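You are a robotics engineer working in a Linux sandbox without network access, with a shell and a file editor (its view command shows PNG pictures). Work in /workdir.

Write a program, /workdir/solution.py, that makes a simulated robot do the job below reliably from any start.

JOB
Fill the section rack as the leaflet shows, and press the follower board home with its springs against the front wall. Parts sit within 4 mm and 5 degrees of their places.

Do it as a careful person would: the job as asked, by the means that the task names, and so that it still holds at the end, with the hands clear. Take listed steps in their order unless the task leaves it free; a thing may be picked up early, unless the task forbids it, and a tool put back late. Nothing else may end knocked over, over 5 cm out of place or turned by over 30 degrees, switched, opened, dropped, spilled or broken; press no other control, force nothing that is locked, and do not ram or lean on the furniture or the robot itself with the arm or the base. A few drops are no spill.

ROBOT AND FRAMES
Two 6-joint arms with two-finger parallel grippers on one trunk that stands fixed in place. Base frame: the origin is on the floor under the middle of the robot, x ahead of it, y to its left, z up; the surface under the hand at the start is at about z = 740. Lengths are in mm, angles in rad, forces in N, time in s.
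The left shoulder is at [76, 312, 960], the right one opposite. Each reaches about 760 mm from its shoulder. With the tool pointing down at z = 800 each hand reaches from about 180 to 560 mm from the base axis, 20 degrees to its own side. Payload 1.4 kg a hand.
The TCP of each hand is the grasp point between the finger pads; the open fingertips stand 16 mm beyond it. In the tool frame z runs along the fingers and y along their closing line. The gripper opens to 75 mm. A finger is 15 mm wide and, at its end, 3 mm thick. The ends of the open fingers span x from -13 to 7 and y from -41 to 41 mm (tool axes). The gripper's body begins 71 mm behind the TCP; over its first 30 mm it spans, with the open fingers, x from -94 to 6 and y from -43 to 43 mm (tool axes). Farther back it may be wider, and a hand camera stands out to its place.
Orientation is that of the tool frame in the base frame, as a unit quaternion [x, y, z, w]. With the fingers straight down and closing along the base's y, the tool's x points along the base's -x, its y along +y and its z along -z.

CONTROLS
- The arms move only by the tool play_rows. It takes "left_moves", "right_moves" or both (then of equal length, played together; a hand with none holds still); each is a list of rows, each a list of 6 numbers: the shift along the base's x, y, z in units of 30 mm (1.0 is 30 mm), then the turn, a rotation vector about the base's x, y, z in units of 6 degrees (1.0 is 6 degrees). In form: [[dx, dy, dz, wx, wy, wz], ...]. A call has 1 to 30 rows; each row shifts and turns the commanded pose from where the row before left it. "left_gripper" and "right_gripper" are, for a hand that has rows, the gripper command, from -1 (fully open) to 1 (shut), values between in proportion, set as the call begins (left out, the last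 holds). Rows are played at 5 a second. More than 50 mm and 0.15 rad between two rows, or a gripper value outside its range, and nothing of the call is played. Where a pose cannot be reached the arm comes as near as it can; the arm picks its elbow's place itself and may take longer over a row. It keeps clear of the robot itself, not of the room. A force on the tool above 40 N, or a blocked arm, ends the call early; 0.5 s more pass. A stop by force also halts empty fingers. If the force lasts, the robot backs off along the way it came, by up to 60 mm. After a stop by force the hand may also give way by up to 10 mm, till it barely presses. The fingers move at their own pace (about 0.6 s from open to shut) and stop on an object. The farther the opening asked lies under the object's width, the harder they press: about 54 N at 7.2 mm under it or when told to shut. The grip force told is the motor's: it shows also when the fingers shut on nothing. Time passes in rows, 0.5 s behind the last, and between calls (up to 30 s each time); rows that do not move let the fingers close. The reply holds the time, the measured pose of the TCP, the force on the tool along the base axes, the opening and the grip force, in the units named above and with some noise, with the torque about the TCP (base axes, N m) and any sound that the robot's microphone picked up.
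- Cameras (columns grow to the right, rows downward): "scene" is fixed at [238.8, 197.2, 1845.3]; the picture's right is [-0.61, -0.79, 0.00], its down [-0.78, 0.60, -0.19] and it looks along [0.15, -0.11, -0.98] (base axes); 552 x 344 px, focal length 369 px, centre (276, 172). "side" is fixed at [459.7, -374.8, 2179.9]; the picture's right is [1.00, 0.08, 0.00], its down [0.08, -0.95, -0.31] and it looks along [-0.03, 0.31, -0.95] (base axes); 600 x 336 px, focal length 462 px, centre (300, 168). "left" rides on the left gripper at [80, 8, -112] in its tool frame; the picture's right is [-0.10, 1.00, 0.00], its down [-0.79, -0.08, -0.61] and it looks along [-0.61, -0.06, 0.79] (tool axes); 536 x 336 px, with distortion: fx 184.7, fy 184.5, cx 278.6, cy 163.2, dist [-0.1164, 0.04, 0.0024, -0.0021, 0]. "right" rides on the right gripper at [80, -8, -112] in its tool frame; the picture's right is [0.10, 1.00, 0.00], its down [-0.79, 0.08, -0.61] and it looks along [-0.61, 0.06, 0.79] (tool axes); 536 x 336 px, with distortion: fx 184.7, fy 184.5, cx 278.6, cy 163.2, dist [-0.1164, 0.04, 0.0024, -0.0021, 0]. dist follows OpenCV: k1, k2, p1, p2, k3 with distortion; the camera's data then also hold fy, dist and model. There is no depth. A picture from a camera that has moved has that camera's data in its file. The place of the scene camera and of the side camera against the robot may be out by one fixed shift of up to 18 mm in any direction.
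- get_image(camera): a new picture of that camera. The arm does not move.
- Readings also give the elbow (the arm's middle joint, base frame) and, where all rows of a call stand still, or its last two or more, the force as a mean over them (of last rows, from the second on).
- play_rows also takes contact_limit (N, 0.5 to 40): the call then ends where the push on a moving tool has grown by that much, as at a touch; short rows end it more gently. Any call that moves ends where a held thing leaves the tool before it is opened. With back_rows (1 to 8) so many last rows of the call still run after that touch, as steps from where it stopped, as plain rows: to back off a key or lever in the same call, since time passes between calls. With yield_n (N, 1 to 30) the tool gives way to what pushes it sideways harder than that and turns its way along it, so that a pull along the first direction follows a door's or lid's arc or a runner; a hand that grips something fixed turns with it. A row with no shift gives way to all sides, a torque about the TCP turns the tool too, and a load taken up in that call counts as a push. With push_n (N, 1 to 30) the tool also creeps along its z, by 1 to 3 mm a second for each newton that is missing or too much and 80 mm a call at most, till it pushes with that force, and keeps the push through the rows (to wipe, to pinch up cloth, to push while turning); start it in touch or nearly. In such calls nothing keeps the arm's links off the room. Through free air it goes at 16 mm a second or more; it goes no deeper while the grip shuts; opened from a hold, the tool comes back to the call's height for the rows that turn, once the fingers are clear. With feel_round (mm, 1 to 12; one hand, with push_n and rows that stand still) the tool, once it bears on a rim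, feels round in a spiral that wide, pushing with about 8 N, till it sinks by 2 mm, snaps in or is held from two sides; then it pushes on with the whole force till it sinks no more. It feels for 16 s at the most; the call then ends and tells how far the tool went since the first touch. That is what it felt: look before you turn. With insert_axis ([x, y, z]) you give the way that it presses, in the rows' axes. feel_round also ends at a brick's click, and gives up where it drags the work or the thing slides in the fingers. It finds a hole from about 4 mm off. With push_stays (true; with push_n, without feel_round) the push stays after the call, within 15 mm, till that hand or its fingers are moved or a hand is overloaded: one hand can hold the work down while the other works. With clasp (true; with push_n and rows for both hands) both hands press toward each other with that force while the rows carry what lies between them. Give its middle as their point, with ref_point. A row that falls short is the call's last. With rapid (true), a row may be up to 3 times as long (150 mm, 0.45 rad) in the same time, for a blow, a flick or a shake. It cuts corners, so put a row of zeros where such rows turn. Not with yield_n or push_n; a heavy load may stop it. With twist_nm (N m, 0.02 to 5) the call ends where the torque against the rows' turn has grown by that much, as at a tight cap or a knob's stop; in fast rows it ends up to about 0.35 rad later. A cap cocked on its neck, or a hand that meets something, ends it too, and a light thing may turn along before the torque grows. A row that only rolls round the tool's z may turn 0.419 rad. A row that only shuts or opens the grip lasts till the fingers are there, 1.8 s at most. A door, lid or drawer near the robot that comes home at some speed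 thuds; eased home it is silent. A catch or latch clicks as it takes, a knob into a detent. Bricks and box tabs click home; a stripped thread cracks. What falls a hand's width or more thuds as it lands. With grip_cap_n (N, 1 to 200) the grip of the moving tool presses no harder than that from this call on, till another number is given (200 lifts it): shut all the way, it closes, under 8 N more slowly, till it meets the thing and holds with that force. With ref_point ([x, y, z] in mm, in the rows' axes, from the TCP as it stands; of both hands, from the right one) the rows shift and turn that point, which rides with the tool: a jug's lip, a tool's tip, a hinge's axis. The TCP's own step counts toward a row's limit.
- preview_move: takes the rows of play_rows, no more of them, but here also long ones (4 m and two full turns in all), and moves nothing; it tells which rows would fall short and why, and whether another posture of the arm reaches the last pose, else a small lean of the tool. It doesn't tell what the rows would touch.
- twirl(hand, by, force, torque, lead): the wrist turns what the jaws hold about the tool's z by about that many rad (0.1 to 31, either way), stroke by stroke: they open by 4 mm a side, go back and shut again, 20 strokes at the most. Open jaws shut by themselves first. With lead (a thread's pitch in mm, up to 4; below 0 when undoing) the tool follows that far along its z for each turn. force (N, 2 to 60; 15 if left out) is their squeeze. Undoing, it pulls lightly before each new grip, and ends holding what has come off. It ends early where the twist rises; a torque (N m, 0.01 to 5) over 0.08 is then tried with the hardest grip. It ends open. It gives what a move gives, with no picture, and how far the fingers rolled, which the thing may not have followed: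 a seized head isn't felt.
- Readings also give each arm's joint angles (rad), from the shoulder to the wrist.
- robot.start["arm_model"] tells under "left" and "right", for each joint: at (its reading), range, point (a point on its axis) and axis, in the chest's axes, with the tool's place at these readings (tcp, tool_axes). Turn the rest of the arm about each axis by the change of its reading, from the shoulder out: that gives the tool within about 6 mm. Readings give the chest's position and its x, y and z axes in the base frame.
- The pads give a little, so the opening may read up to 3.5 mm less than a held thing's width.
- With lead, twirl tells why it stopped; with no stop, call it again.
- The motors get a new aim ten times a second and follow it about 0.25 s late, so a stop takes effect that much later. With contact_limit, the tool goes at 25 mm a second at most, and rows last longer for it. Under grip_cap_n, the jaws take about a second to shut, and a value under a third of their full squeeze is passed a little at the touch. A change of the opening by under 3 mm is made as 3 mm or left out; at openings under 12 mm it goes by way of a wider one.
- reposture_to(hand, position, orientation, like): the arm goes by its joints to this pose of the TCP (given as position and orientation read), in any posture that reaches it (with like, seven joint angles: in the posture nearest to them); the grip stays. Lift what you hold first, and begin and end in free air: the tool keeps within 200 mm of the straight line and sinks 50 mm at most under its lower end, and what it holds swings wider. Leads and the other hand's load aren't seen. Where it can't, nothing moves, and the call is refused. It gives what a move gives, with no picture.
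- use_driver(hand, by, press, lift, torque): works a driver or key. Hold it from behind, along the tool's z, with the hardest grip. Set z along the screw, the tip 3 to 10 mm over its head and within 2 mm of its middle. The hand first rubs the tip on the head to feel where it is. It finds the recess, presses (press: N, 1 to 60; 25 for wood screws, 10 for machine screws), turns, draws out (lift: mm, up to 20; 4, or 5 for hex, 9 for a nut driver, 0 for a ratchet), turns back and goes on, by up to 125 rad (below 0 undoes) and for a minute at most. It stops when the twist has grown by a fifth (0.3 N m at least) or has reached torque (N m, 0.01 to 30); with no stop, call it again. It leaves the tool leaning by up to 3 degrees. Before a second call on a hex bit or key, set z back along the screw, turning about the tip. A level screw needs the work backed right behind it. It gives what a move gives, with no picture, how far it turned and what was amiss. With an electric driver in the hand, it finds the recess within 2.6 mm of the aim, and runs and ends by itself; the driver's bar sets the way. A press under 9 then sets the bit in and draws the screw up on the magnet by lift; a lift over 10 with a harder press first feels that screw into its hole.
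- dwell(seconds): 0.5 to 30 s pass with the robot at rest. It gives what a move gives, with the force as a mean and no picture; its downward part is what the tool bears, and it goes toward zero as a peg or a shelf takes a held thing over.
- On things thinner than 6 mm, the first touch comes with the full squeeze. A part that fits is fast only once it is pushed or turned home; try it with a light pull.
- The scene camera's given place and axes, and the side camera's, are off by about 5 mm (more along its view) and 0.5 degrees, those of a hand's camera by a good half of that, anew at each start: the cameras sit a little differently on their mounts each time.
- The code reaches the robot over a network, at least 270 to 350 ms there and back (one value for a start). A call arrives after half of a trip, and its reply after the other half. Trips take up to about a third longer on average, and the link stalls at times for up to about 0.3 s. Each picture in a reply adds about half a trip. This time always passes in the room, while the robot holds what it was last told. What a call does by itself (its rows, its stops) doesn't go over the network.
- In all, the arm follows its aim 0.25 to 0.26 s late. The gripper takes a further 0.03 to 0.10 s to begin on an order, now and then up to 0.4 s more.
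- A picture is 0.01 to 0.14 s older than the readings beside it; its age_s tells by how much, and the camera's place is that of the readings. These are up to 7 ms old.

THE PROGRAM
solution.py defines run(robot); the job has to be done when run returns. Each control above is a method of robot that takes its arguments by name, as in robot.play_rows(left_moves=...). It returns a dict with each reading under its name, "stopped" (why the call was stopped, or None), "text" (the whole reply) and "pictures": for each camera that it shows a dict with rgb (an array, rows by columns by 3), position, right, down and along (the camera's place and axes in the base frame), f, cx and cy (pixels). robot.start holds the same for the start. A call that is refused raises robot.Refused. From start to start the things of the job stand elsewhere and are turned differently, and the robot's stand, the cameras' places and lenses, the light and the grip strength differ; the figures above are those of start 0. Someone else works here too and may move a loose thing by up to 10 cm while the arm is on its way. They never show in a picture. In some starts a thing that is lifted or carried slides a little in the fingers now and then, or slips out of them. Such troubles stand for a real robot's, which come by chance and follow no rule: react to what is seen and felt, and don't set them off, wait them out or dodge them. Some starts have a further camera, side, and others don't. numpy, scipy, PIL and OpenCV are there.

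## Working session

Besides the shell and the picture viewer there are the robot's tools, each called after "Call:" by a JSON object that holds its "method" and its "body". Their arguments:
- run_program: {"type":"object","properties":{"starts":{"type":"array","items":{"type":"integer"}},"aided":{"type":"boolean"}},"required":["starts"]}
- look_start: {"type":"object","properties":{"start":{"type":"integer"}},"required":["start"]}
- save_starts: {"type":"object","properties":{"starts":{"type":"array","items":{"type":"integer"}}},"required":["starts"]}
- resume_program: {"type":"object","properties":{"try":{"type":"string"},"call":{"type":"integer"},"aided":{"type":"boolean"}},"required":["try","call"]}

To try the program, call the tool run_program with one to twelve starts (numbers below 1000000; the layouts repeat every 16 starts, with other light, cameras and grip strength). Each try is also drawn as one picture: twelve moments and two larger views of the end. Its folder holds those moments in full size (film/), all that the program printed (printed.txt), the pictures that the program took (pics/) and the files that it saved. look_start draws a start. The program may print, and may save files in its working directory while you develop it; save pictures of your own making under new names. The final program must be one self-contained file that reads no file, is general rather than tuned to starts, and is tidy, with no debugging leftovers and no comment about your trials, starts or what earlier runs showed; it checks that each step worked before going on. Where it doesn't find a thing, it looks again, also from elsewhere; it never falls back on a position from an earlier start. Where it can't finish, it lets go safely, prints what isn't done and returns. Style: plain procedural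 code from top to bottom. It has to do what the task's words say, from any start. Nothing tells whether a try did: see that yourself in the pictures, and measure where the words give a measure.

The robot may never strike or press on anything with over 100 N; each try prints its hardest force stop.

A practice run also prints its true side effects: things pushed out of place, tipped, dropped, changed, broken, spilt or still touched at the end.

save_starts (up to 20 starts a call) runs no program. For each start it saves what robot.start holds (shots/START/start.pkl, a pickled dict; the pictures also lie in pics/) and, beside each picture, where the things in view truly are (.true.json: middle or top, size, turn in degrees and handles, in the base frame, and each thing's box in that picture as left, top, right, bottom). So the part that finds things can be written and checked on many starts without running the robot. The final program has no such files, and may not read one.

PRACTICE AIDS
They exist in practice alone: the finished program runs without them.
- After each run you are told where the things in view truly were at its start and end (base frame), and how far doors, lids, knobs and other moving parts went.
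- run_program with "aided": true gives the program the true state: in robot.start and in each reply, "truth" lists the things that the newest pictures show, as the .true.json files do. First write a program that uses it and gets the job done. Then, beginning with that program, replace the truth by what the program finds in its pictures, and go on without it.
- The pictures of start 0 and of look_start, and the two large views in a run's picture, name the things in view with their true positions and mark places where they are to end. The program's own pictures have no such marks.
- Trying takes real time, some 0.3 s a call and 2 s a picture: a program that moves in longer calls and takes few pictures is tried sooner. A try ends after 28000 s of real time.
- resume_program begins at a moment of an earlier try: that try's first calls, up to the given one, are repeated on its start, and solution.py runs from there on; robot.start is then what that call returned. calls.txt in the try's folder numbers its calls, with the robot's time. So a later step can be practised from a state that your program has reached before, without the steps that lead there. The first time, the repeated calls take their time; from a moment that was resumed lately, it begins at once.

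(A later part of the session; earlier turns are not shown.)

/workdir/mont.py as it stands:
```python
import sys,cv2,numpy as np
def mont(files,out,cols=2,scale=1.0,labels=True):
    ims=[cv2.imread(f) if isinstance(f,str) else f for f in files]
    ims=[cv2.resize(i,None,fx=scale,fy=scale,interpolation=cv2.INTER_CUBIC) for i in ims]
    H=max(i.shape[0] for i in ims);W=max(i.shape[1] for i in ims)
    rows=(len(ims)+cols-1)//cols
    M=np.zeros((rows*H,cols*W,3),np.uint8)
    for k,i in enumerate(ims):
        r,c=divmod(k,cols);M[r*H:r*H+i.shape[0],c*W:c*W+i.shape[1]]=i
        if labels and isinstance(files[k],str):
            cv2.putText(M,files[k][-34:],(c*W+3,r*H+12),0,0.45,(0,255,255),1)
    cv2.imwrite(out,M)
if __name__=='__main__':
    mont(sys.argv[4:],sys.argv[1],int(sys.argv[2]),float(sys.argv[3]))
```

```bash
cd /workdir; ls runs/003_start1 runs/003_start1/pics; cut -c1-400 runs/003_start1/printed.txt | head -70; cat runs/003_start1/calls.txt | cut -c1-250
```

```text
runs/003_start1:
calls.txt
film
film.png
log.pkl
pics
printed.txt
solution.py

runs/003_start1/pics:
000_left.json
000_left.png
000_right.json
000_right.png
000_scene.json
000_scene.png
000_side.json
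000_side.png
003_left.json
003_left.png
006_left.json
006_left.png
008_left.json
008_left.png
010_left.json
010_left.png
013_left.json
013_left.png
015_left.json
015_left.png
018_left.json
018_left.png
020_left.json
020_left.png
023_left.json
023_left.png
025_left.json
025_left.png
028_right.json
028_right.png
031_right.json
031_right.png
033_right.json
033_right.png
034_side.json
034_side.png
035_scene.json
035_scene.png
[{'name': 'section rack', 'centre': [486.0, 77.0, 798.0], 'size': [242.0, 250.0, 116.0], 'yaw': -90.0, 'tilt': 0, 'foot_top_z': [740.0, 856.0]}, {'name': 'separator', 'centre': [475.0, 489.0, 792.0], 'size': [226.0, 2.0, 88.0], 'yaw': 0.0, 'tilt': 1, 'foot_top_z': [748.0, 836.0]}, {'name': 'separator', 'centre': [475.0, 456.0, 792.0], 'size': [226.0, 2.0, 88.0], 'yaw': 0.0, 'tilt': 1, 'foot_top_z'
right [ 270. -300. 1050.] err [  5.3  76.4 -15.8] [-0.1 -1.  -0.5] None [] F [2.1, 0.6, 1.2] t 2.1 real 0.5
t: 2.1
left_position: [313.3, 239.2, 1001.9]
left_orientation: [0.003, 1.0, -0.009, 0.001]
left_wrist_force: [-0.7, 0.8, 0.1]
left_wrist_torque: [0.0, 0.02, 0.01]
left_gripper_width: 75.1
left_grasp_force: 0.2
left_joint angles: [0.194, 0.119, 0.0, 1.613, 1.407, 1.555, 0.188]
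left_elbow: [109.9, 290.1, 1221.9]
right_position: [275.3, -223.6, 1034.2]
right_orientation: [0.004, 1.0, -0.001, 0.009]
right_wrist_force: [2.1, 0.6, 1.2]
right_wrist_torque: [-0.01, -0.04, -0.03]
right_gripper_width: 75.1
right_grasp_force: 0.0
right_joint angles: [0.29, -0.003, 0.0, 1.611, 1.518, 1.578, 0.298]
right_elbow: [78.1, -293.9, 1224.0]
right hand out of reach, approached as far as the arm can: row 7 (row 7: joint 4 at its end (1 is at the shoulder); short by 20.0 mm and 0.0 rad)
right joints allow a turn about the tool's z of: [1.047, -1.745]
chest position: [-0.1, 0.1, 959.9]
chest axes: [[1.0, 0.0, 0.0], [0.0, 1.0, 0.0], [0.0, 0.0, 1.0]]
dict_keys(['stopped', 'text', 't', 'left_position', 'left_orientation', 'left_wrist_force', 'left_wrist_torque', 'left_gripper_width', 'left_grasp_force', 'left_joint angles', 'left_elbow', 'right_position', 'right_orientation', 'right_wrist_force', 'right_wrist_torque', 'right_gripper_width', 'right_grasp_force', 'right_joint angles', 'right_elbow', 'right hand out of reach, approached as far as 
left [ 400.   77. 1000.] err [-22.5  38.1  -0.7] [-1.5 -0.9 -0.7] None [] F [-2.6, 1.2, -1.8] t 4.2 real 0.47
pic left ['left'] None 0.49
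taken
dict_keys(['stopped', 'text', 'taken', 'truth', 'pictures'])
[{'name': 'section rack', 'centre': [486.0, 77.0, 798.0], 'size': [242.0, 250.0, 116.0], 'yaw': -90.0, 'tilt': 0, 'foot_top_z': [740.0, 856.0]}, {'name': 'separator', 'centre': [475.0, 489.0, 792.0], 'size': [226.0, 2.0, 88.0], 'yaw': 0.0, 'tilt': 1, 'foot_top_z': [748.0, 836.0]}, {'name': 'separator', 'centre': [475.0, 456.0, 792.0], 'size': [226.0, 2.0, 88.0], 'yaw': 0.0, 'tilt': 1, 'foot_top_z'
left [450.  77. 950.] err [-28.7  37.1   5.5] [-0.9  0.2  0.3] None [] F [-4.3, 1.6, -2.5] t 6.7 real 0.49
pic left ['left'] None 0.49
left [500.  77. 900.] err [-23.   34.8   4.4] [-1.3 -0.9  0.5] None [] F [-4.7, 1.4, -1.5] t 9.2 real 0.47
pic left ['left'] None 0.42
left [500.  77. 950.] err [-22.2  34.7 -43.1] [ -1.2 -25.8   0.6] None [] F [-5.2, 1.6, -1.3] t 10.9 real 0.32
pic left ['left'] None 0.4
left [600. 120. 980.] err [-24.4  32.9 -63.5] [ -0.8 -22.4  -0.8] None [] F [4.1, -0.9, -0.7] t 14.3 real 0.88
pic left ['left'] None 0.5
left [680. 120. 950.] err [-29.4  39.5 -49.9] [ -0.2 -23.4  -0.1] None [] F [-3.3, 0.9, -0.7] t 16.8 real 0.62
pic left ['left'] None 0.39
left [680. 220. 950.] err [-24.4  41.3 -67.3] [  0.  -22.5   0.7] None [] F [3.9, -0.1, -0.5] t 19.4 real 0.67
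pic left ['left'] None 0.46
left [ 475.  300. 1000.] err [-13.6  40.7 -51.6] [  0.1 -25.1   0.2] None [] F [2.2, -0.6, 0.5] t 22.9 real 0.71
pic left ['left'] None 0.57
left [475. 456. 900.] err [-32.4  34.8 -48.4] [ -0.5 -23.2   0.6] None [] F [-2.8, -1.4, -1.2] t 26.1 real 0.65
pic left ['left'] None 0.48
left [475. 456. 950.] err [-22.9  39.5 -47. ] [24.1 -1.7 -0.7] None [] F [-2.8, -0.4, -0.3] t 30.8 real 1.0
pic left ['left'] None 0.55
right [ 475. -254.  920.] err [ -3.2  78.2 -13.9] [-0.1 -1.  -0.1] None [] F [-4.3, 0.0, 0.0] t 34.4 real 0.76
pic right ['right'] None 0.43
right [ 475. -200.  920.] err [ -2.5  72.3 -26.4] [-0.8  1.6  1. ] None [] F [2.7, 0.6, 1.1] t 39.1 real 0.95
pic right ['right'] None 0.74
right [ 475. -150.  920.] err [-1.8 75.4 -9.7] [ 0.3 -1.1  1.1] None [] F [-3.3, -1.4, -1.2] t 41.3 real 0.39
pic right ['right'] None 0.45
pic side ['side'] None 0.4
pic scene ['scene'] None 0.37
1 2.1 s play_rows
2 4.2 s play_rows
3 4.6 s get_image
4 6.7 s play_rows
5 7.1 s get_image
6 9.2 s play_rows
7 9.6 s get_image
8 10.9 s play_rows
9 11.2 s get_image
10 14.3 s play_rows
11 14.7 s get_image
12 16.8 s play_rows
13 17.2 s get_image
14 19.4 s play_rows
15 19.8 s get_image
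16 22.9 s play_rows
17 23.2 s get_image
18 26.1 s play_rows
19 26.5 s get_image
20 30.8 s play_rows
21 31.1 s get_image
22 34.4 s play_rows
23 34.9 s get_image
24 39.1 s play_rows
25 39.5 s get_image
26 41.3 s play_rows
27 41.8 s get_image
28 42.3 s get_image
29 42.9 s get_image
```

View /workdir/runs/003_start1/film.png

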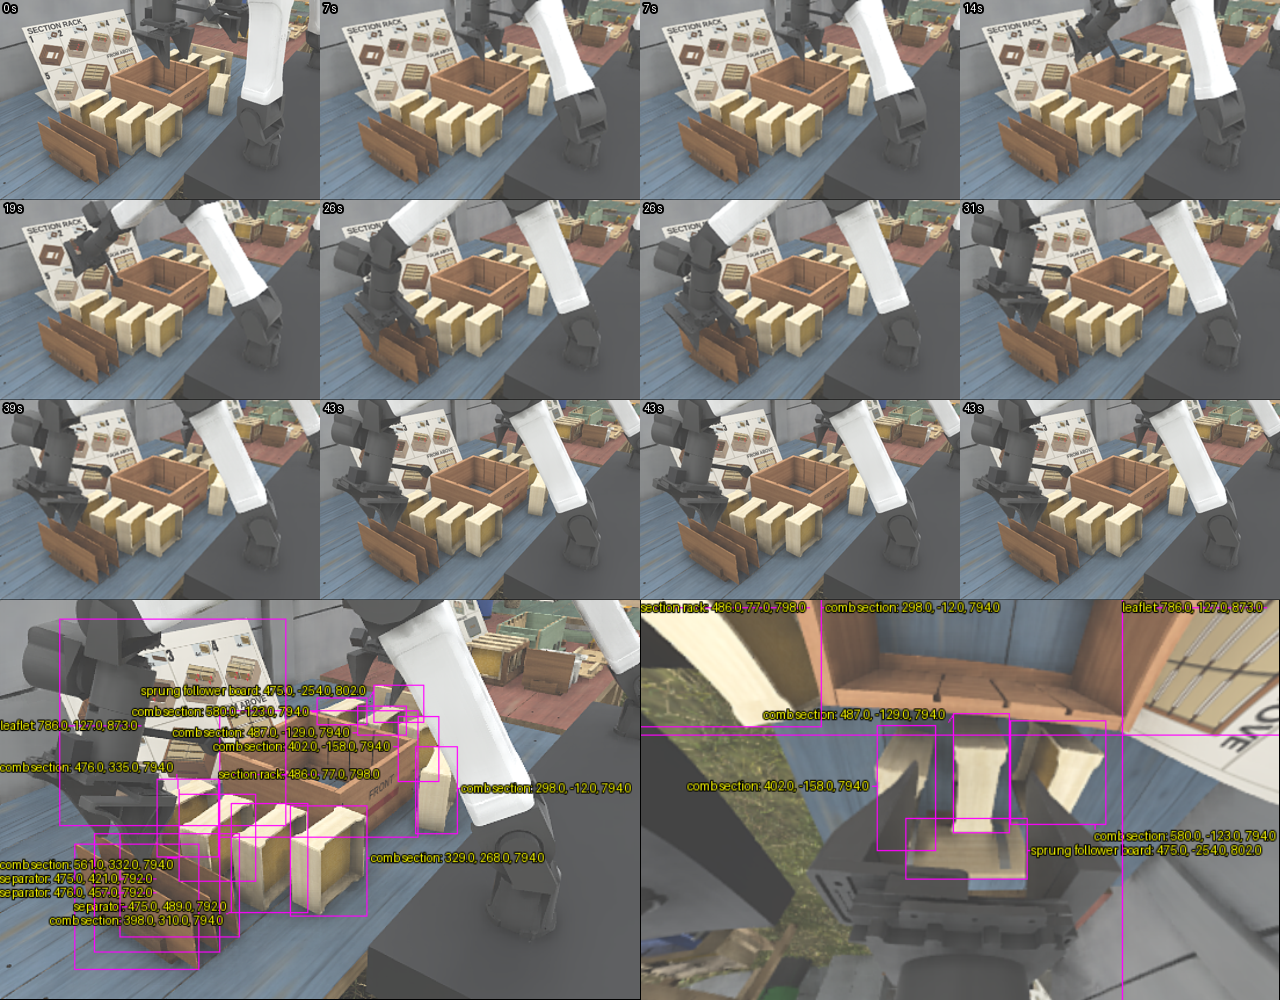

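```bash
cd /workdir; P=runs/003_start1/pics; python3 mont.py v/a.png 2 1.7 $P/003_left.png $P/008_left.png $P/013_left.png $P/018_left.png $P/025_left.png $P/028_right.png; grep -a -n "reach\|allow" runs/003_start1/printed.txt | cut -c1-300; python3 -c "
import pickle
L=pickle.load(open('runs/003_start1/log.pkl','rb'))
for r in L:
    for l in r['text'].split('\n'):
        if 'reach' in l or 'allow' in l: print(r['t'],l)
"
```

```text
20:right hand out of reach, approached as far as the arm can: row 7 (row 7: joint 4 at its end (1 is at the shoulder); short by 20.0 mm and 0.0 rad)
21:right joints allow a turn about the tool's z of: [1.047, -1.745]
24:dict_keys(['stopped', 'text', 't', 'left_position', 'left_orientation', 'left_wrist_force', 'left_wrist_torque', 'left_gripper_width', 'left_grasp_force', 'left_joint angles', 'left_elbow', 'right_position', 'right_orientation', 'right_wrist_force', 'right_wrist_torque', 'right_gripper_width', 'r
2.1 right hand out of reach, approached as far as the arm can: row 7 (row 7: joint 4 at its end (1 is at the shoulder); short by 20.0 mm and 0.0 rad)
2.1 right joints allow a turn about the tool's z of: [1.047, -1.745]
4.2 left hand out of reach, approached as far as the arm can: row 6 (row 6: joint 4 at its end (1 is at the shoulder); short by 18.0 mm and 0.0 rad)
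4.2 left joints allow a turn about the tool's z of: [0.349, -1.571]
6.7 left joints allow a turn about the tool's z of: [2.618, -1.571]
9.2 left joints allow a turn about the tool's z of: [2.443, -1.571]
10.9 left hand out of reach, approached as far as the arm can: row 1 (row 1: joint 4 at its end (1 is at the shoulder); short by 12.0 mm and 0.105 rad)
10.9 left joints allow a turn about the tool's z of: [0.175, -1.571]
14.3 left joints allow a turn about the tool's z of: [2.269, -1.745]
16.8 left joints allow a turn about the tool's z of: [2.269, -1.92]
19.4 left joints allow a turn about the tool's z of: [2.094, -1.92]
22.9 left joints allow a turn about the tool's z of: [1.92, -2.269]
26.1 left joints allow a turn about the tool's z of: [1.571, -2.618]
30.8 left joints allow a turn about the tool's z of: [3.316, -0.873]
34.4 right joints allow a turn about the tool's z of: [1.745, -2.269]
39.1 right joints allow a turn about the tool's z of: [0.175, -4.014]
41.3 right joints allow a turn about the tool's z of: [0.0, -1.047]
```

View /workdir/v/a.png

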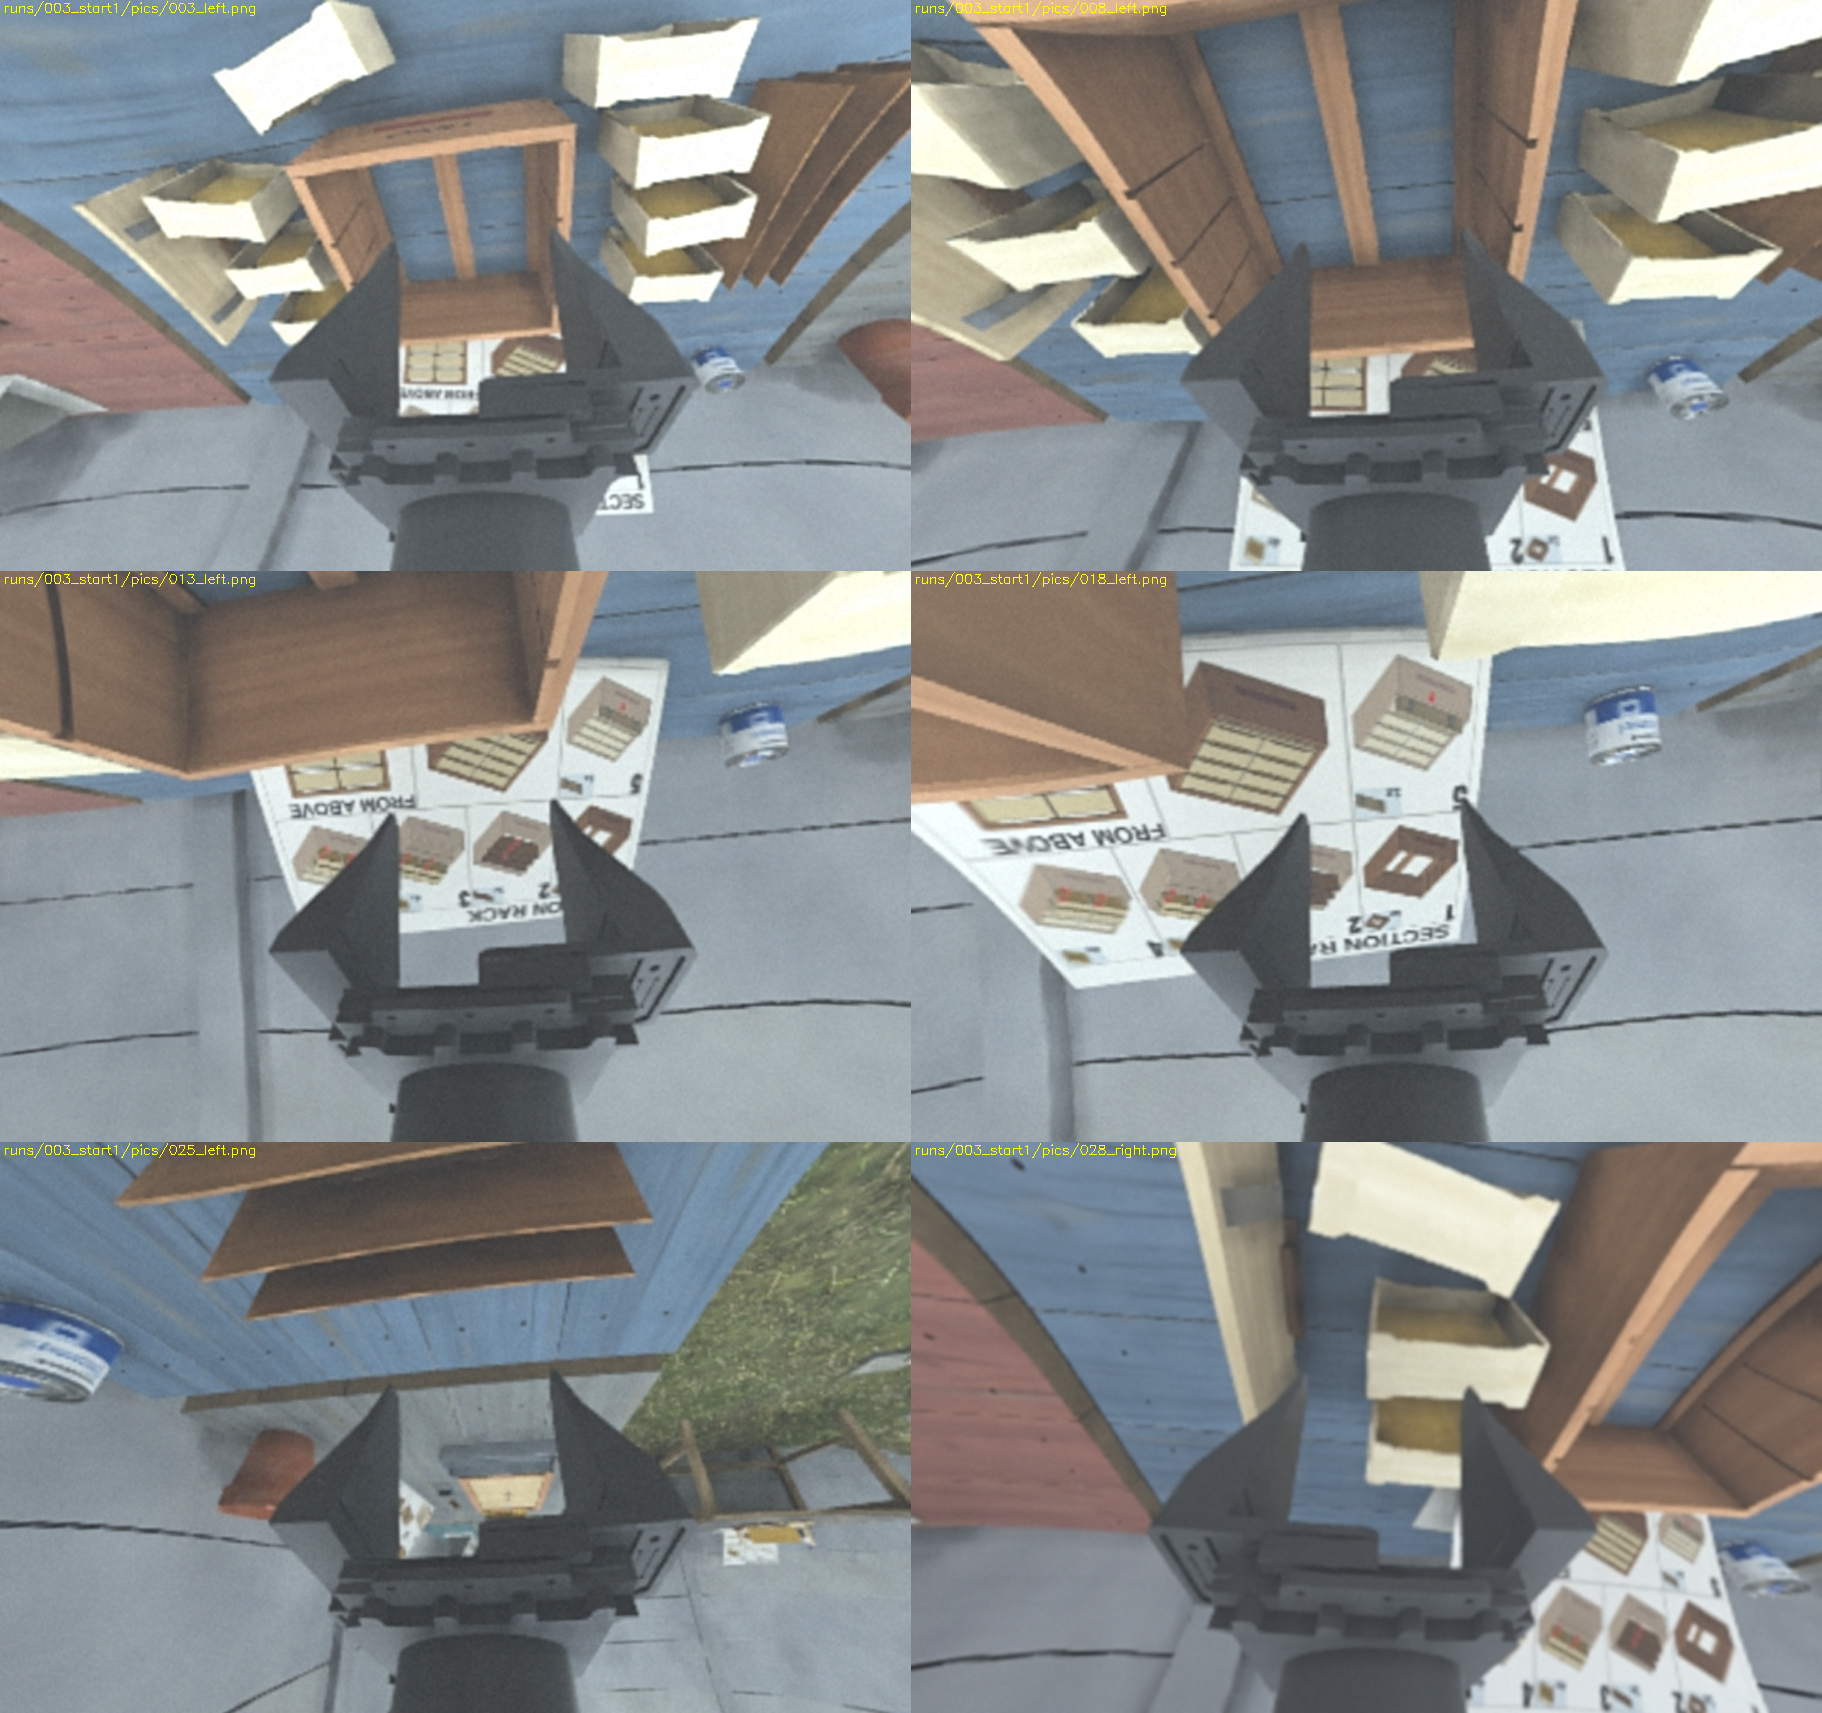

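```bash
cd /workdir; cat > kin.py <<'E'
import numpy as np, pickle
from scipy.spatial.transform import Rotation as Rot
import cv2
DOWN=np.array([[-1,0,0],[0,1,0],[0,0,-1.]])
def rot(v): return cv2.Rodrigues(np.asarray(v,float))[0]
def logR(R): return Rot.from_matrix(R).as_rotvec()
def rz(a): return rot([0,0,np.radians(a)])
def ry(a): return rot([0,np.radians(a),0])
def rx(a): return rot([np.radians(a),0,0])
def T(R=np.eye(3),p=(0,0,0)):
    M=np.eye(4);M[:3,:3]=R;M[:3,3]=p;return M
J=[0,1,3,4,5,6]
def arm(start,h):
    m=start['arm_model'][h]
    c=np.array(start['chest position'])
    ax=np.array(m['axis'])[J]; ax/=np.linalg.norm(ax,axis=1)[:,None]
    A=Rot.from_matrix(np.array(m['tool_axes']).T).as_matrix()
    return dict(at=np.array(m['at'])[J],rng=np.array(m['range'])[J],pt=np.array(m['point'])[J]+c,ax=ax,tool=T(A,np.array(m['tcp'])+c))
def fk(a,q,jac=False):
    M=np.eye(4);P=[];A=[]
    for i in range(6):
        P.append(M[:3,:3]@a['pt'][i]+M[:3,3]);A.append(M[:3,:3]@a['ax'][i])
        R=rot(a['ax'][i]*(q[i]-a['at'][i]))
        M=M@T(R,a['pt'][i]-R@a['pt'][i])
    M=M@a['tool']
    if jac:
        A=np.array(A);P=np.array(P)
        return M,np.vstack([np.cross(A,M[:3,3]-P).T,A.T])
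    return M
def ik(a,M,q0,it=40):
    q=np.array(q0,float)
    for _ in range(it):
        F,Jc=fk(a,q,True)
        e=np.r_[M[:3,3]-F[:3,3],200*logR(M[:3,:3]@F[:3,:3].T)]
        if np.abs(e).max()<0.01:break
        Jc[3:]*=200
        dq=np.linalg.solve(Jc.T@Jc+25*np.eye(6),Jc.T@e)
        q=q+dq*min(1,0.4/np.abs(dq).max())
    margin=np.minimum(q-a['rng'][:,0],a['rng'][:,1]-q)
    return q,np.abs(e).max(),margin
E
python3 - <<'E'
from kin import *
L=pickle.load(open('runs/003_start1/log.pkl','rb'))
st=pickle.load(open('shots/1/start.pkl','rb'))
for h in('left','right'):
    a=arm(st,h)
    for r in L:
        if 't' in r and (h=='left' or r['t']>30):
            M=fk(a,np.array(r[h+'_joint angles'])[J])
            print(h,np.round(M[:3,3]-r[h+'_position'],1),np.round(np.degrees(logR(M[:3,:3]@Rot.from_quat(r[h+'_orientation']).as_matrix().T)),2),r[h+'_joint angles'])
a=arm(st,'left')
print(np.round(fk(a,np.zeros(6)),3))
for lean in (0,10,20,30):
  print('lean',lean)
  for z in (850,880,910,940,970,1000,1030,1060):
    ok=[]
    for r in range(100,800,10):
        q,e,m=ik(a,T(ry(-lean)@DOWN,[60+r,300,z]),[0,0.5,1.3,0.9,1.57,0])
        if e<0.5 and m.min()>0.02: ok.append(r)
    print(z,min(ok) if ok else None,max(ok) if ok else None,len(ok))
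E
```

```text
left [-0.2  0.  -0.2] [ 0.12  0.13 -0.01] [0.194, 0.119, 0.0, 1.613, 1.407, 1.555, 0.188]
left [ 0.2  0.2 -0.1] [-0.1  -0.01 -0.02] [0.466, 0.529, 0.0, 1.073, 1.513, 1.553, 0.454]
left [-0.1 -0.2 -0.2] [ 0.01 -0.05  0.05] [0.424, 0.728, 0.0, 0.93, 1.48, 1.555, 0.431]
left [-0.1 -0.1  0.4] [-0.11 -0.06 -0.08] [0.382, 1.012, 0.0, 0.616, 1.489, 1.555, 0.389]
left [ 0.2 -0.3 -0.2] [-0.08 -0.13 -0.13] [0.382, 1.031, 0.0, 0.572, 1.515, 1.555, 0.386]
left [-0.1  0.2 -0.2] [-0.02 -0.04  0.01] [0.328, 0.527, 0.0, 1.588, 0.222, 1.792, 0.223]
left [0.  0.3 0.2] [-0.03 -0.04  0.04] [0.281, 0.763, 0.0, 1.332, 0.133, 1.792, 0.173]
left [-0.2 -0.5 -0.8] [ 0.03  0.05 -0.07] [0.082, 0.742, 0.0, 1.438, 0.049, 1.644, 0.058]
left [-0.2  0.   0. ] [ 0.06 -0.06  0.04] [-0.108, 0.272, 0.0, 1.656, 0.777, 1.529, -0.094]
left [ 0.1 -0.3 -0.2] [ 0.06  0.04 -0.11] [-0.492, 0.508, 0.0, 1.709, 0.567, 1.379, -0.449]
left [-0.2 -0.5 -0.4] [-0.04  0.16 -0.06] [-0.408, 0.55, 0.0, 1.421, 0.967, 1.941, 1.11]
left [ 0.2 -0.2 -0.1] [-0.08 -0.04 -0.13] [-0.408, 0.55, 0.0, 1.419, 0.967, 1.941, 1.112]
left [-0.3 -0.3 -0.5] [-0.02  0.11 -0.17] [-0.407, 0.552, 0.0, 1.417, 0.969, 1.943, 1.112]
left [-0. -0. -0.] [ 0.09  0.07 -0.07] [-0.407, 0.552, 0.0, 1.415, 0.969, 1.943, 1.112]
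right [0.1 0.1 0.5] [ 0.03 -0.08  0.  ] [0.288, -0.007, 0.0, 1.616, 1.52, 1.576, 0.288]
right [ 0.   0.4 -0.4] [-0.03  0.01  0.11] [0.269, 0.84, 0.0, 0.929, 1.356, 1.578, 0.269]
right [-0.1  0.5  0.4] [ 0.03 -0.09  0.05] [0.304, 0.696, 0.0, 1.225, 1.25, 1.576, 1.857]
right [-0.3 -0.1 -0.4] [-0.08  0.09  0.  ] [0.414, 0.726, 0.0, 1.114, 1.283, 1.574, 1.965]
[[ 1.000000e+00 -0.000000e+00 -0.000000e+00  6.397100e+01]
 [-0.000000e+00  0.000000e+00 -1.000000e+00  1.337610e+02]
 [ 0.000000e+00  1.000000e+00  0.000000e+00  1.542926e+03]
 [ 0.000000e+00  0.000000e+00  0.000000e+00  1.000000e+00]]
lean 0
850 100 470 38
880 100 460 37
910 100 440 35
940 100 420 33
970 100 390 30
1000 110 340 24
1030 220 220 1
1060 None None 0
lean 10
850 100 510 42
880 100 500 41
910 100 490 40
940 100 480 39
970 100 450 36
1000 100 430 34
1030 120 390 28
1060 190 320 14
lean 20
850 100 560 47
880 100 550 46
910 100 540 45
940 100 520 43
970 100 510 42
1000 100 490 40
1030 100 460 37
1060 130 430 31
lean 30
850 100 600 51
880 100 590 50
910 100 580 49
940 100 570 48
970 100 560 47
1000 100 540 45
1030 100 520 43
1060 100 500 41
```

```bash
cd /workdir; cat > lib0.py <<'E'
class Bot:
    def __init__(s,robot):
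        s.r=robot; s.last=robot.start; s.log=[]
        s.a={h:arm(robot.start,h) for h in('left','right')}
        s.cmd={h:s.pose(h) for h in s.a}
    def q(s,h): return np.array(s.last[h+'_joint angles'])[J]
    def pose(s,h): return T(Rot.from_quat(s.last[h+'_orientation']).as_matrix(),s.last[h+'_position'])
    def play(s,h,path,still=2,quiet=False,**k):
        rows=[];M0=s.cmd[h]
        for M in path:
            rows.append(list((M[:3,3]-M0[:3,3])/30)+list(np.degrees(logR(M[:3,:3]@M0[:3,:3].T))/6));M0=M
        rows+=[[0]*6]*still
        for i in range(0,len(rows),30):
            r=s.r.play_rows(**{h+'_moves':rows[i:i+30]},**k); s.last=r
            bad=[l for l in r['text'].split('\n') if 'reach' in l]
            if r['stopped'] or bad:
                print('STOP',r['stopped'],bad); M0=s.pose(h);break
        s.cmd[h]=M0
        P=s.pose(h)
        if not quiet: print(h,np.round(M0[:3,3],1),'err',np.round(P[:3,3]-M0[:3,3],1),np.round(np.degrees(logR(P[:3,:3]@M0[:3,:3].T)),1),'F',r[h+'_wrist_force'],'w',r[h+'_gripper_width'],'t',r['t'])
        s.log.append(dict(kind='move',h=h,cmd=M0,r=r))
        return r
    def line(s,h,M,step=30,**k):
        M0=s.cmd[h];d=M[:3,3]-M0[:3,3];w=logR(M[:3,:3]@M0[:3,:3].T)
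        n=int(max(1,np.ceil(np.linalg.norm(d)/step),np.ceil(np.linalg.norm(w)/(0.004*step))))
        return s.play(h,[T(rot(w*t)@M0[:3,:3],M0[:3,3]+d*t) for t in np.arange(1,n+1)/n],**k)
    def joint(s,h,M,**k):
        a=s.a[h];q0=ik(a,s.cmd[h],s.q(h))[0]
        q1,e,m=ik(a,M,[0,0.5,1.3,0.9,1.57,0])
        if e>0.5 or m.min()<0.01: print('unreachable',M[:3,3],e,np.round(m,2));return None
        for n in range(1,200):
            P=[fk(a,q0+(q1-q0)*t) for t in np.arange(n+1)/n]
            if all(np.linalg.norm(A[:3,3]-B[:3,3])<35 and np.linalg.norm(logR(A[:3,:3]@B[:3,:3].T))<0.13 for A,B in zip(P,P[1:])):break
        return s.play(h,P[1:],**k)
    def pic(s,c,tag=''):
        r=s.r.get_image(camera=c); s.log.append(dict(kind='pic',c=c,r=r,last=s.last,tag=tag)); return r
    def save(s): pickle.dump(s.log,open('log.pkl','wb'))
E
cat > ex.py <<'E'
def run(robot):
    b=Bot(robot)
    def view(h,p,yaw,lean,side=0):
        if b.joint(h,T(rz(yaw)@ry(-lean)@rx(side)@DOWN,p)) is not None: b.pic(h)
    # start 5: rack 360,40
    b.joint('right',T(DOWN,[300,-380,980]))
    view('left',[330,60,950],-30,5)
    view('left',[330,60,900],0,0)
    view('left',[400,60,890],0,0)
    view('left',[440,100,890],0,0)
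    view('left',[440,140,890],0,0)
    view('left',[360,120,890],60,0)
    view('left',[360,160,890],80,0)
    view('left',[360,20,890],-90,0)
    view('left',[360,-20,890],-90,0)
    view('left',[360,40,900],-120,0)
    view('left',[280,262,890],0,0)
    view('left',[330,262,880],0,0)
    view('left',[250,262,880],0,20)
    view('left',[375,406,890],0,0)
    view('left',[375,460,890],90,0)
    view('left',[300,406,890],0,10)
    view('right',[375,-304,900],0,0)
    view('right',[300,-290,900],0,0)
    view('right',[400,-290,890],0,0)
    view('right',[330,-300,890],-90,0)
    view('right',[330,-340,890],-90,0)
    view('right',[320,-280,890],-90,20)
    b.joint('left',T(DOWN,[400,200,930]))
    for d in ([1,0,0],[0,1,0],[0,0,1]):
        for sgn in (1,-1):
            for i in range(8):
                M=b.cmd['left'].copy();M[:3,3]+=np.array(d)*sgn*1.5
                b.line('left',M)
    b.save()
E
cat kin.py lib0.py ex.py > solution.py
```

```text
(no output)
```

Call:
{"method": "run_program", "body": {"starts": [5], "aided": true}}

```text
start 5: the program ran to its end; ended at 145 s after 94 calls; force stops 0; side effects: none; picture: runs/004_start5/film.png
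truly, at the start (base frame, mm): section rack middle [360.0, 40.0, 798.0], turned -90.0 degrees; separator middle [375.0, 439.0, 792.0], turned 0.0 degrees; separator middle [375.0, 406.0, 792.0], turned 0.0 degrees; separator middle [375.0, 371.0, 792.0], turned 0.0 degrees; comb section middle [463.0, 286.0, 794.0], turned -93.0 degrees; comb section middle [491.0, -180.0, 794.0], turned 84.0 degrees; comb section middle [379.0, 270.0, 794.0], turned -76.0 degrees; comb section middle [394.0, -193.0, 794.0], turned -81.0 degrees; comb section middle [292.0, 239.0, 794.0], turned -96.0 degrees; comb section middle [305.0, -166.0, 794.0], turned -90.0 degrees; comb section middle [195.0, 262.0, 794.0], turned -81.0 degrees; comb section middle [231.0, -137.0, 796.0], turned -39.0 degrees; sprung follower board middle [375.0, -304.0, 802.0], turned 180.0 degrees; leaflet middle [641.0, 161.0, 873.0], turned -98.0 degrees
truly, at the end (base frame, mm): section rack middle [360.0, 40.0, 798.0], turned -90.0 degrees; separator middle [375.0, 439.0, 792.0], turned 0.0 degrees; separator middle [375.0, 406.0, 792.0], turned 0.0 degrees; separator middle [375.0, 371.0, 792.0], turned 0.0 degrees; comb section middle [463.0, 286.0, 794.0], turned -93.0 degrees; comb section middle [491.0, -180.0, 794.0], turned 84.0 degrees; comb section middle [379.0, 270.0, 794.0], turned -76.0 degrees; comb section middle [394.0, -193.0, 794.0], turned -81.0 degrees; comb section middle [292.0, 239.0, 794.0], turned -96.0 degrees; comb section middle [305.0, -166.0, 794.0], turned -90.0 degrees; comb section middle [195.0, 262.0, 794.0], turned -81.0 degrees; comb section middle [231.0, -137.0, 796.0], turned -39.0 degrees; sprung follower board middle [375.0, -304.0, 802.0], turned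 180.0 degrees; leaflet middle [641.0, 161.0, 873.0], turned -98.0 degrees
930. ] err [ 5.2 -6.  -8.4] [ 0.5 -0.9  0.5] F [3.9, -1.3, 1.2] w 75.1 t 107.5
left [400. 212. 930.] err [ 5.6 -5.5 -8.6] [ 0.5 -0.9  0.6] F [3.0, -1.6, 0.1] w 75.1 t 109.0
left [400.  210.5 930. ] err [ 5.5 -4.  -8.6] [ 0.5 -0.9  0.7] F [2.4, -0.1, 0.0] w 75.1 t 110.4
left [400. 209. 930.] err [ 5.3 -3.  -8.5] [ 0.5 -0.9  0.6] F [3.1, -1.2, 0.2] w 75.1 t 111.9
left [400.  207.5 930. ] err [ 4.9 -2.2 -8.6] [ 0.5 -0.9  0.5] F [3.2, -0.3, 0.6] w 75.1 t 113.3
left [400. 206. 930.] err [ 4.8 -1.1 -8.6] [ 0.5 -0.9  0.5] F [2.7, -0.8, 0.3] w 75.1 t 114.8
left [400.  204.5 930. ] err [ 4.6 -0.2 -8.4] [ 0.3 -0.9  0.3] F [1.5, -0.2, 1.0] w 75.1 t 116.4
left [400. 203. 930.] err [ 4.4  1.1 -8.3] [ 0.5 -0.9  0.3] F [0.7, -1.0, -0.3] w 75.1 t 117.9
left [400.  201.5 930. ] err [ 4.5  1.8 -8.5] [ 0.6 -0.9  0.3] F [0.5, -0.3, -0.1] w 75.1 t 119.3
left [400. 200. 930.] err [ 4.   2.1 -8.4] [ 0.5 -0.9  0.2] F [0.7, 0.0, -0.9] w 75.1 t 120.8
left [400.  200.  931.5] err [ 3.9  1.9 -9.7] [ 0.5 -0.9  0.2] F [0.9, 0.6, -0.8] w 75.1 t 122.3
left [400. 200. 933.] err [  3.7   1.9 -11. ] [ 0.5 -0.9  0.1] F [0.3, 0.6, -1.1] w 75.1 t 123.8
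left [400.  200.  934.5] err [  3.6   1.9 -12.1] [ 0.5 -0.9  0.1] F [0.3, 0.9, -0.3] w 75.1 t 125.3
left [400. 200. 936.] err [  4.8   1.4 -12.4] [ 0.3 -1.1  0.1] F [-1.0, -0.1, -1.1] w 75.1 t 126.7
left [400.  200.  937.5] err [  4.7   1.4 -12.9] [ 0.3 -1.1  0.1] F [-1.6, 1.0, -1.2] w 75.1 t 128.2
left [400. 200. 939.] err [  4.3   1.3 -13.7] [ 0.3 -1.   0.1] F [-0.5, 0.8, -1.8] w 75.1 t 129.7
left [400.  200.  940.5] err [  4.    1.4 -13.9] [ 0.3 -1.   0.1] F [-1.1, 0.9, -1.3] w 75.1 t 131.3
left [400. 200. 942.] err [  5.2   1.1 -12.8] [ 0.3 -1.1  0.1] F [-0.9, 0.6, -1.0] w 75.1 t 132.7
left [400.  200.  940.5] err [  5.3   0.9 -11.1] [ 0.3 -1.1  0.1] F [-0.6, 0.9, -1.3] w 75.1 t 134.2
left [400. 200. 939.] err [ 5.7  0.8 -9.4] [ 0.5 -1.3  0.1] F [0.4, 0.1, -1.1] w 75.1 t 135.7
left [400.  200.  937.5] err [ 5.9  0.5 -8. ] [ 0.2 -1.4  0.1] F [1.9, -0.1, 0.0] w 75.1 t 137.2
left [400. 200. 936.] err [ 6.1  0.3 -6.6] [ 0.3 -1.5 -0. ] F [1.4, -0.5, -0.4] w 75.1 t 138.7
left [400.  200.  934.5] err [ 6.2  0.2 -5.1] [ 0.3 -1.5 -0. ] F [1.6, -0.2, -0.3] w 75.1 t 140.2
left [400. 200. 933.] err [ 6.7  0.1 -3.8] [ 0.3 -1.6 -0. ] F [2.2, -0.7, 0.2] w 75.1 t 141.7
left [400.  200.  931.5] err [ 7.6 -0.2 -2.3] [ 0.2 -1.8 -0. ] F [2.3, -0.8, 1.4] w 75.1 t 143.1
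left [400. 200. 930.] err [ 7.4 -0.4 -2.4] [ 0.2 -1.8 -0. ] F [3.8, -0.2, 0.4] w 75.1 t 144.5
```

Call:
{"method": "save_starts", "body": {"starts": [16,17,18,19,20,21,37,53,100,101,1000,1001,5002,5003,70004,70005,900006,900007]}}

```text
shots/16: start.pkl, pics/000_scene.true.json, pics/000_right.true.json, pics/000_left.true.json, pics/000_side.true.json
shots/17: start.pkl, pics/000_scene.true.json, pics/000_right.true.json, pics/000_left.true.json, pics/000_side.true.json
shots/18: start.pkl, pics/000_scene.true.json, pics/000_right.true.json, pics/000_left.true.json, pics/000_side.true.json
shots/19: start.pkl, pics/000_scene.true.json, pics/000_right.true.json, pics/000_left.true.json, pics/000_side.true.json
shots/20: start.pkl, pics/000_scene.true.json, pics/000_right.true.json, pics/000_left.true.json, pics/000_side.true.json
shots/21: start.pkl, pics/000_scene.true.json, pics/000_right.true.json, pics/000_left.true.json, pics/000_side.true.json
start 37: the simulator could not run this start; take another
shots/53: start.pkl, pics/000_scene.true.json, pics/000_right.true.json, pics/000_left.true.json, pics/000_side.true.json
shots/100: start.pkl, pics/000_scene.true.json, pics/000_right.true.json, pics/000_left.true.json, pics/000_side.true.json
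shots/101: start.pkl, pics/000_scene.true.json, pics/000_right.true.json, pics/000_left.true.json, pics/000_side.true.json
shots/1000: start.pkl, pics/000_scene.true.json, pics/000_right.true.json, pics/000_left.true.json, pics/000_side.true.json
shots/1001: start.pkl, pics/000_scene.true.json, pics/000_right.true.json, pics/000_left.true.json, pics/000_side.true.json
shots/5002: start.pkl, pics/000_scene.true.json, pics/000_right.true.json, pics/000_left.true.json, pics/000_side.true.json
shots/5003: start.pkl, pics/000_scene.true.json, pics/000_right.true.json, pics/000_left.true.json, pics/000_side.true.json
shots/70004: start.pkl, pics/000_scene.true.json, pics/000_right.true.json, pics/000_left.true.json, pics/000_side.true.json
shots/70005: start.pkl, pics/000_scene.true.json, pics/000_right.true.json, pics/000_left.true.json, pics/000_side.true.json
shots/900006: start.pkl, pics/000_scene.true.json, pics/000_right.true.json, pics/000_left.true.json, pics/000_side.true.json
shots/900007: start.pkl, pics/000_scene.true.json, pics/000_right.true.json, pics/000_left.true.json, pics/000_side.true.json
```

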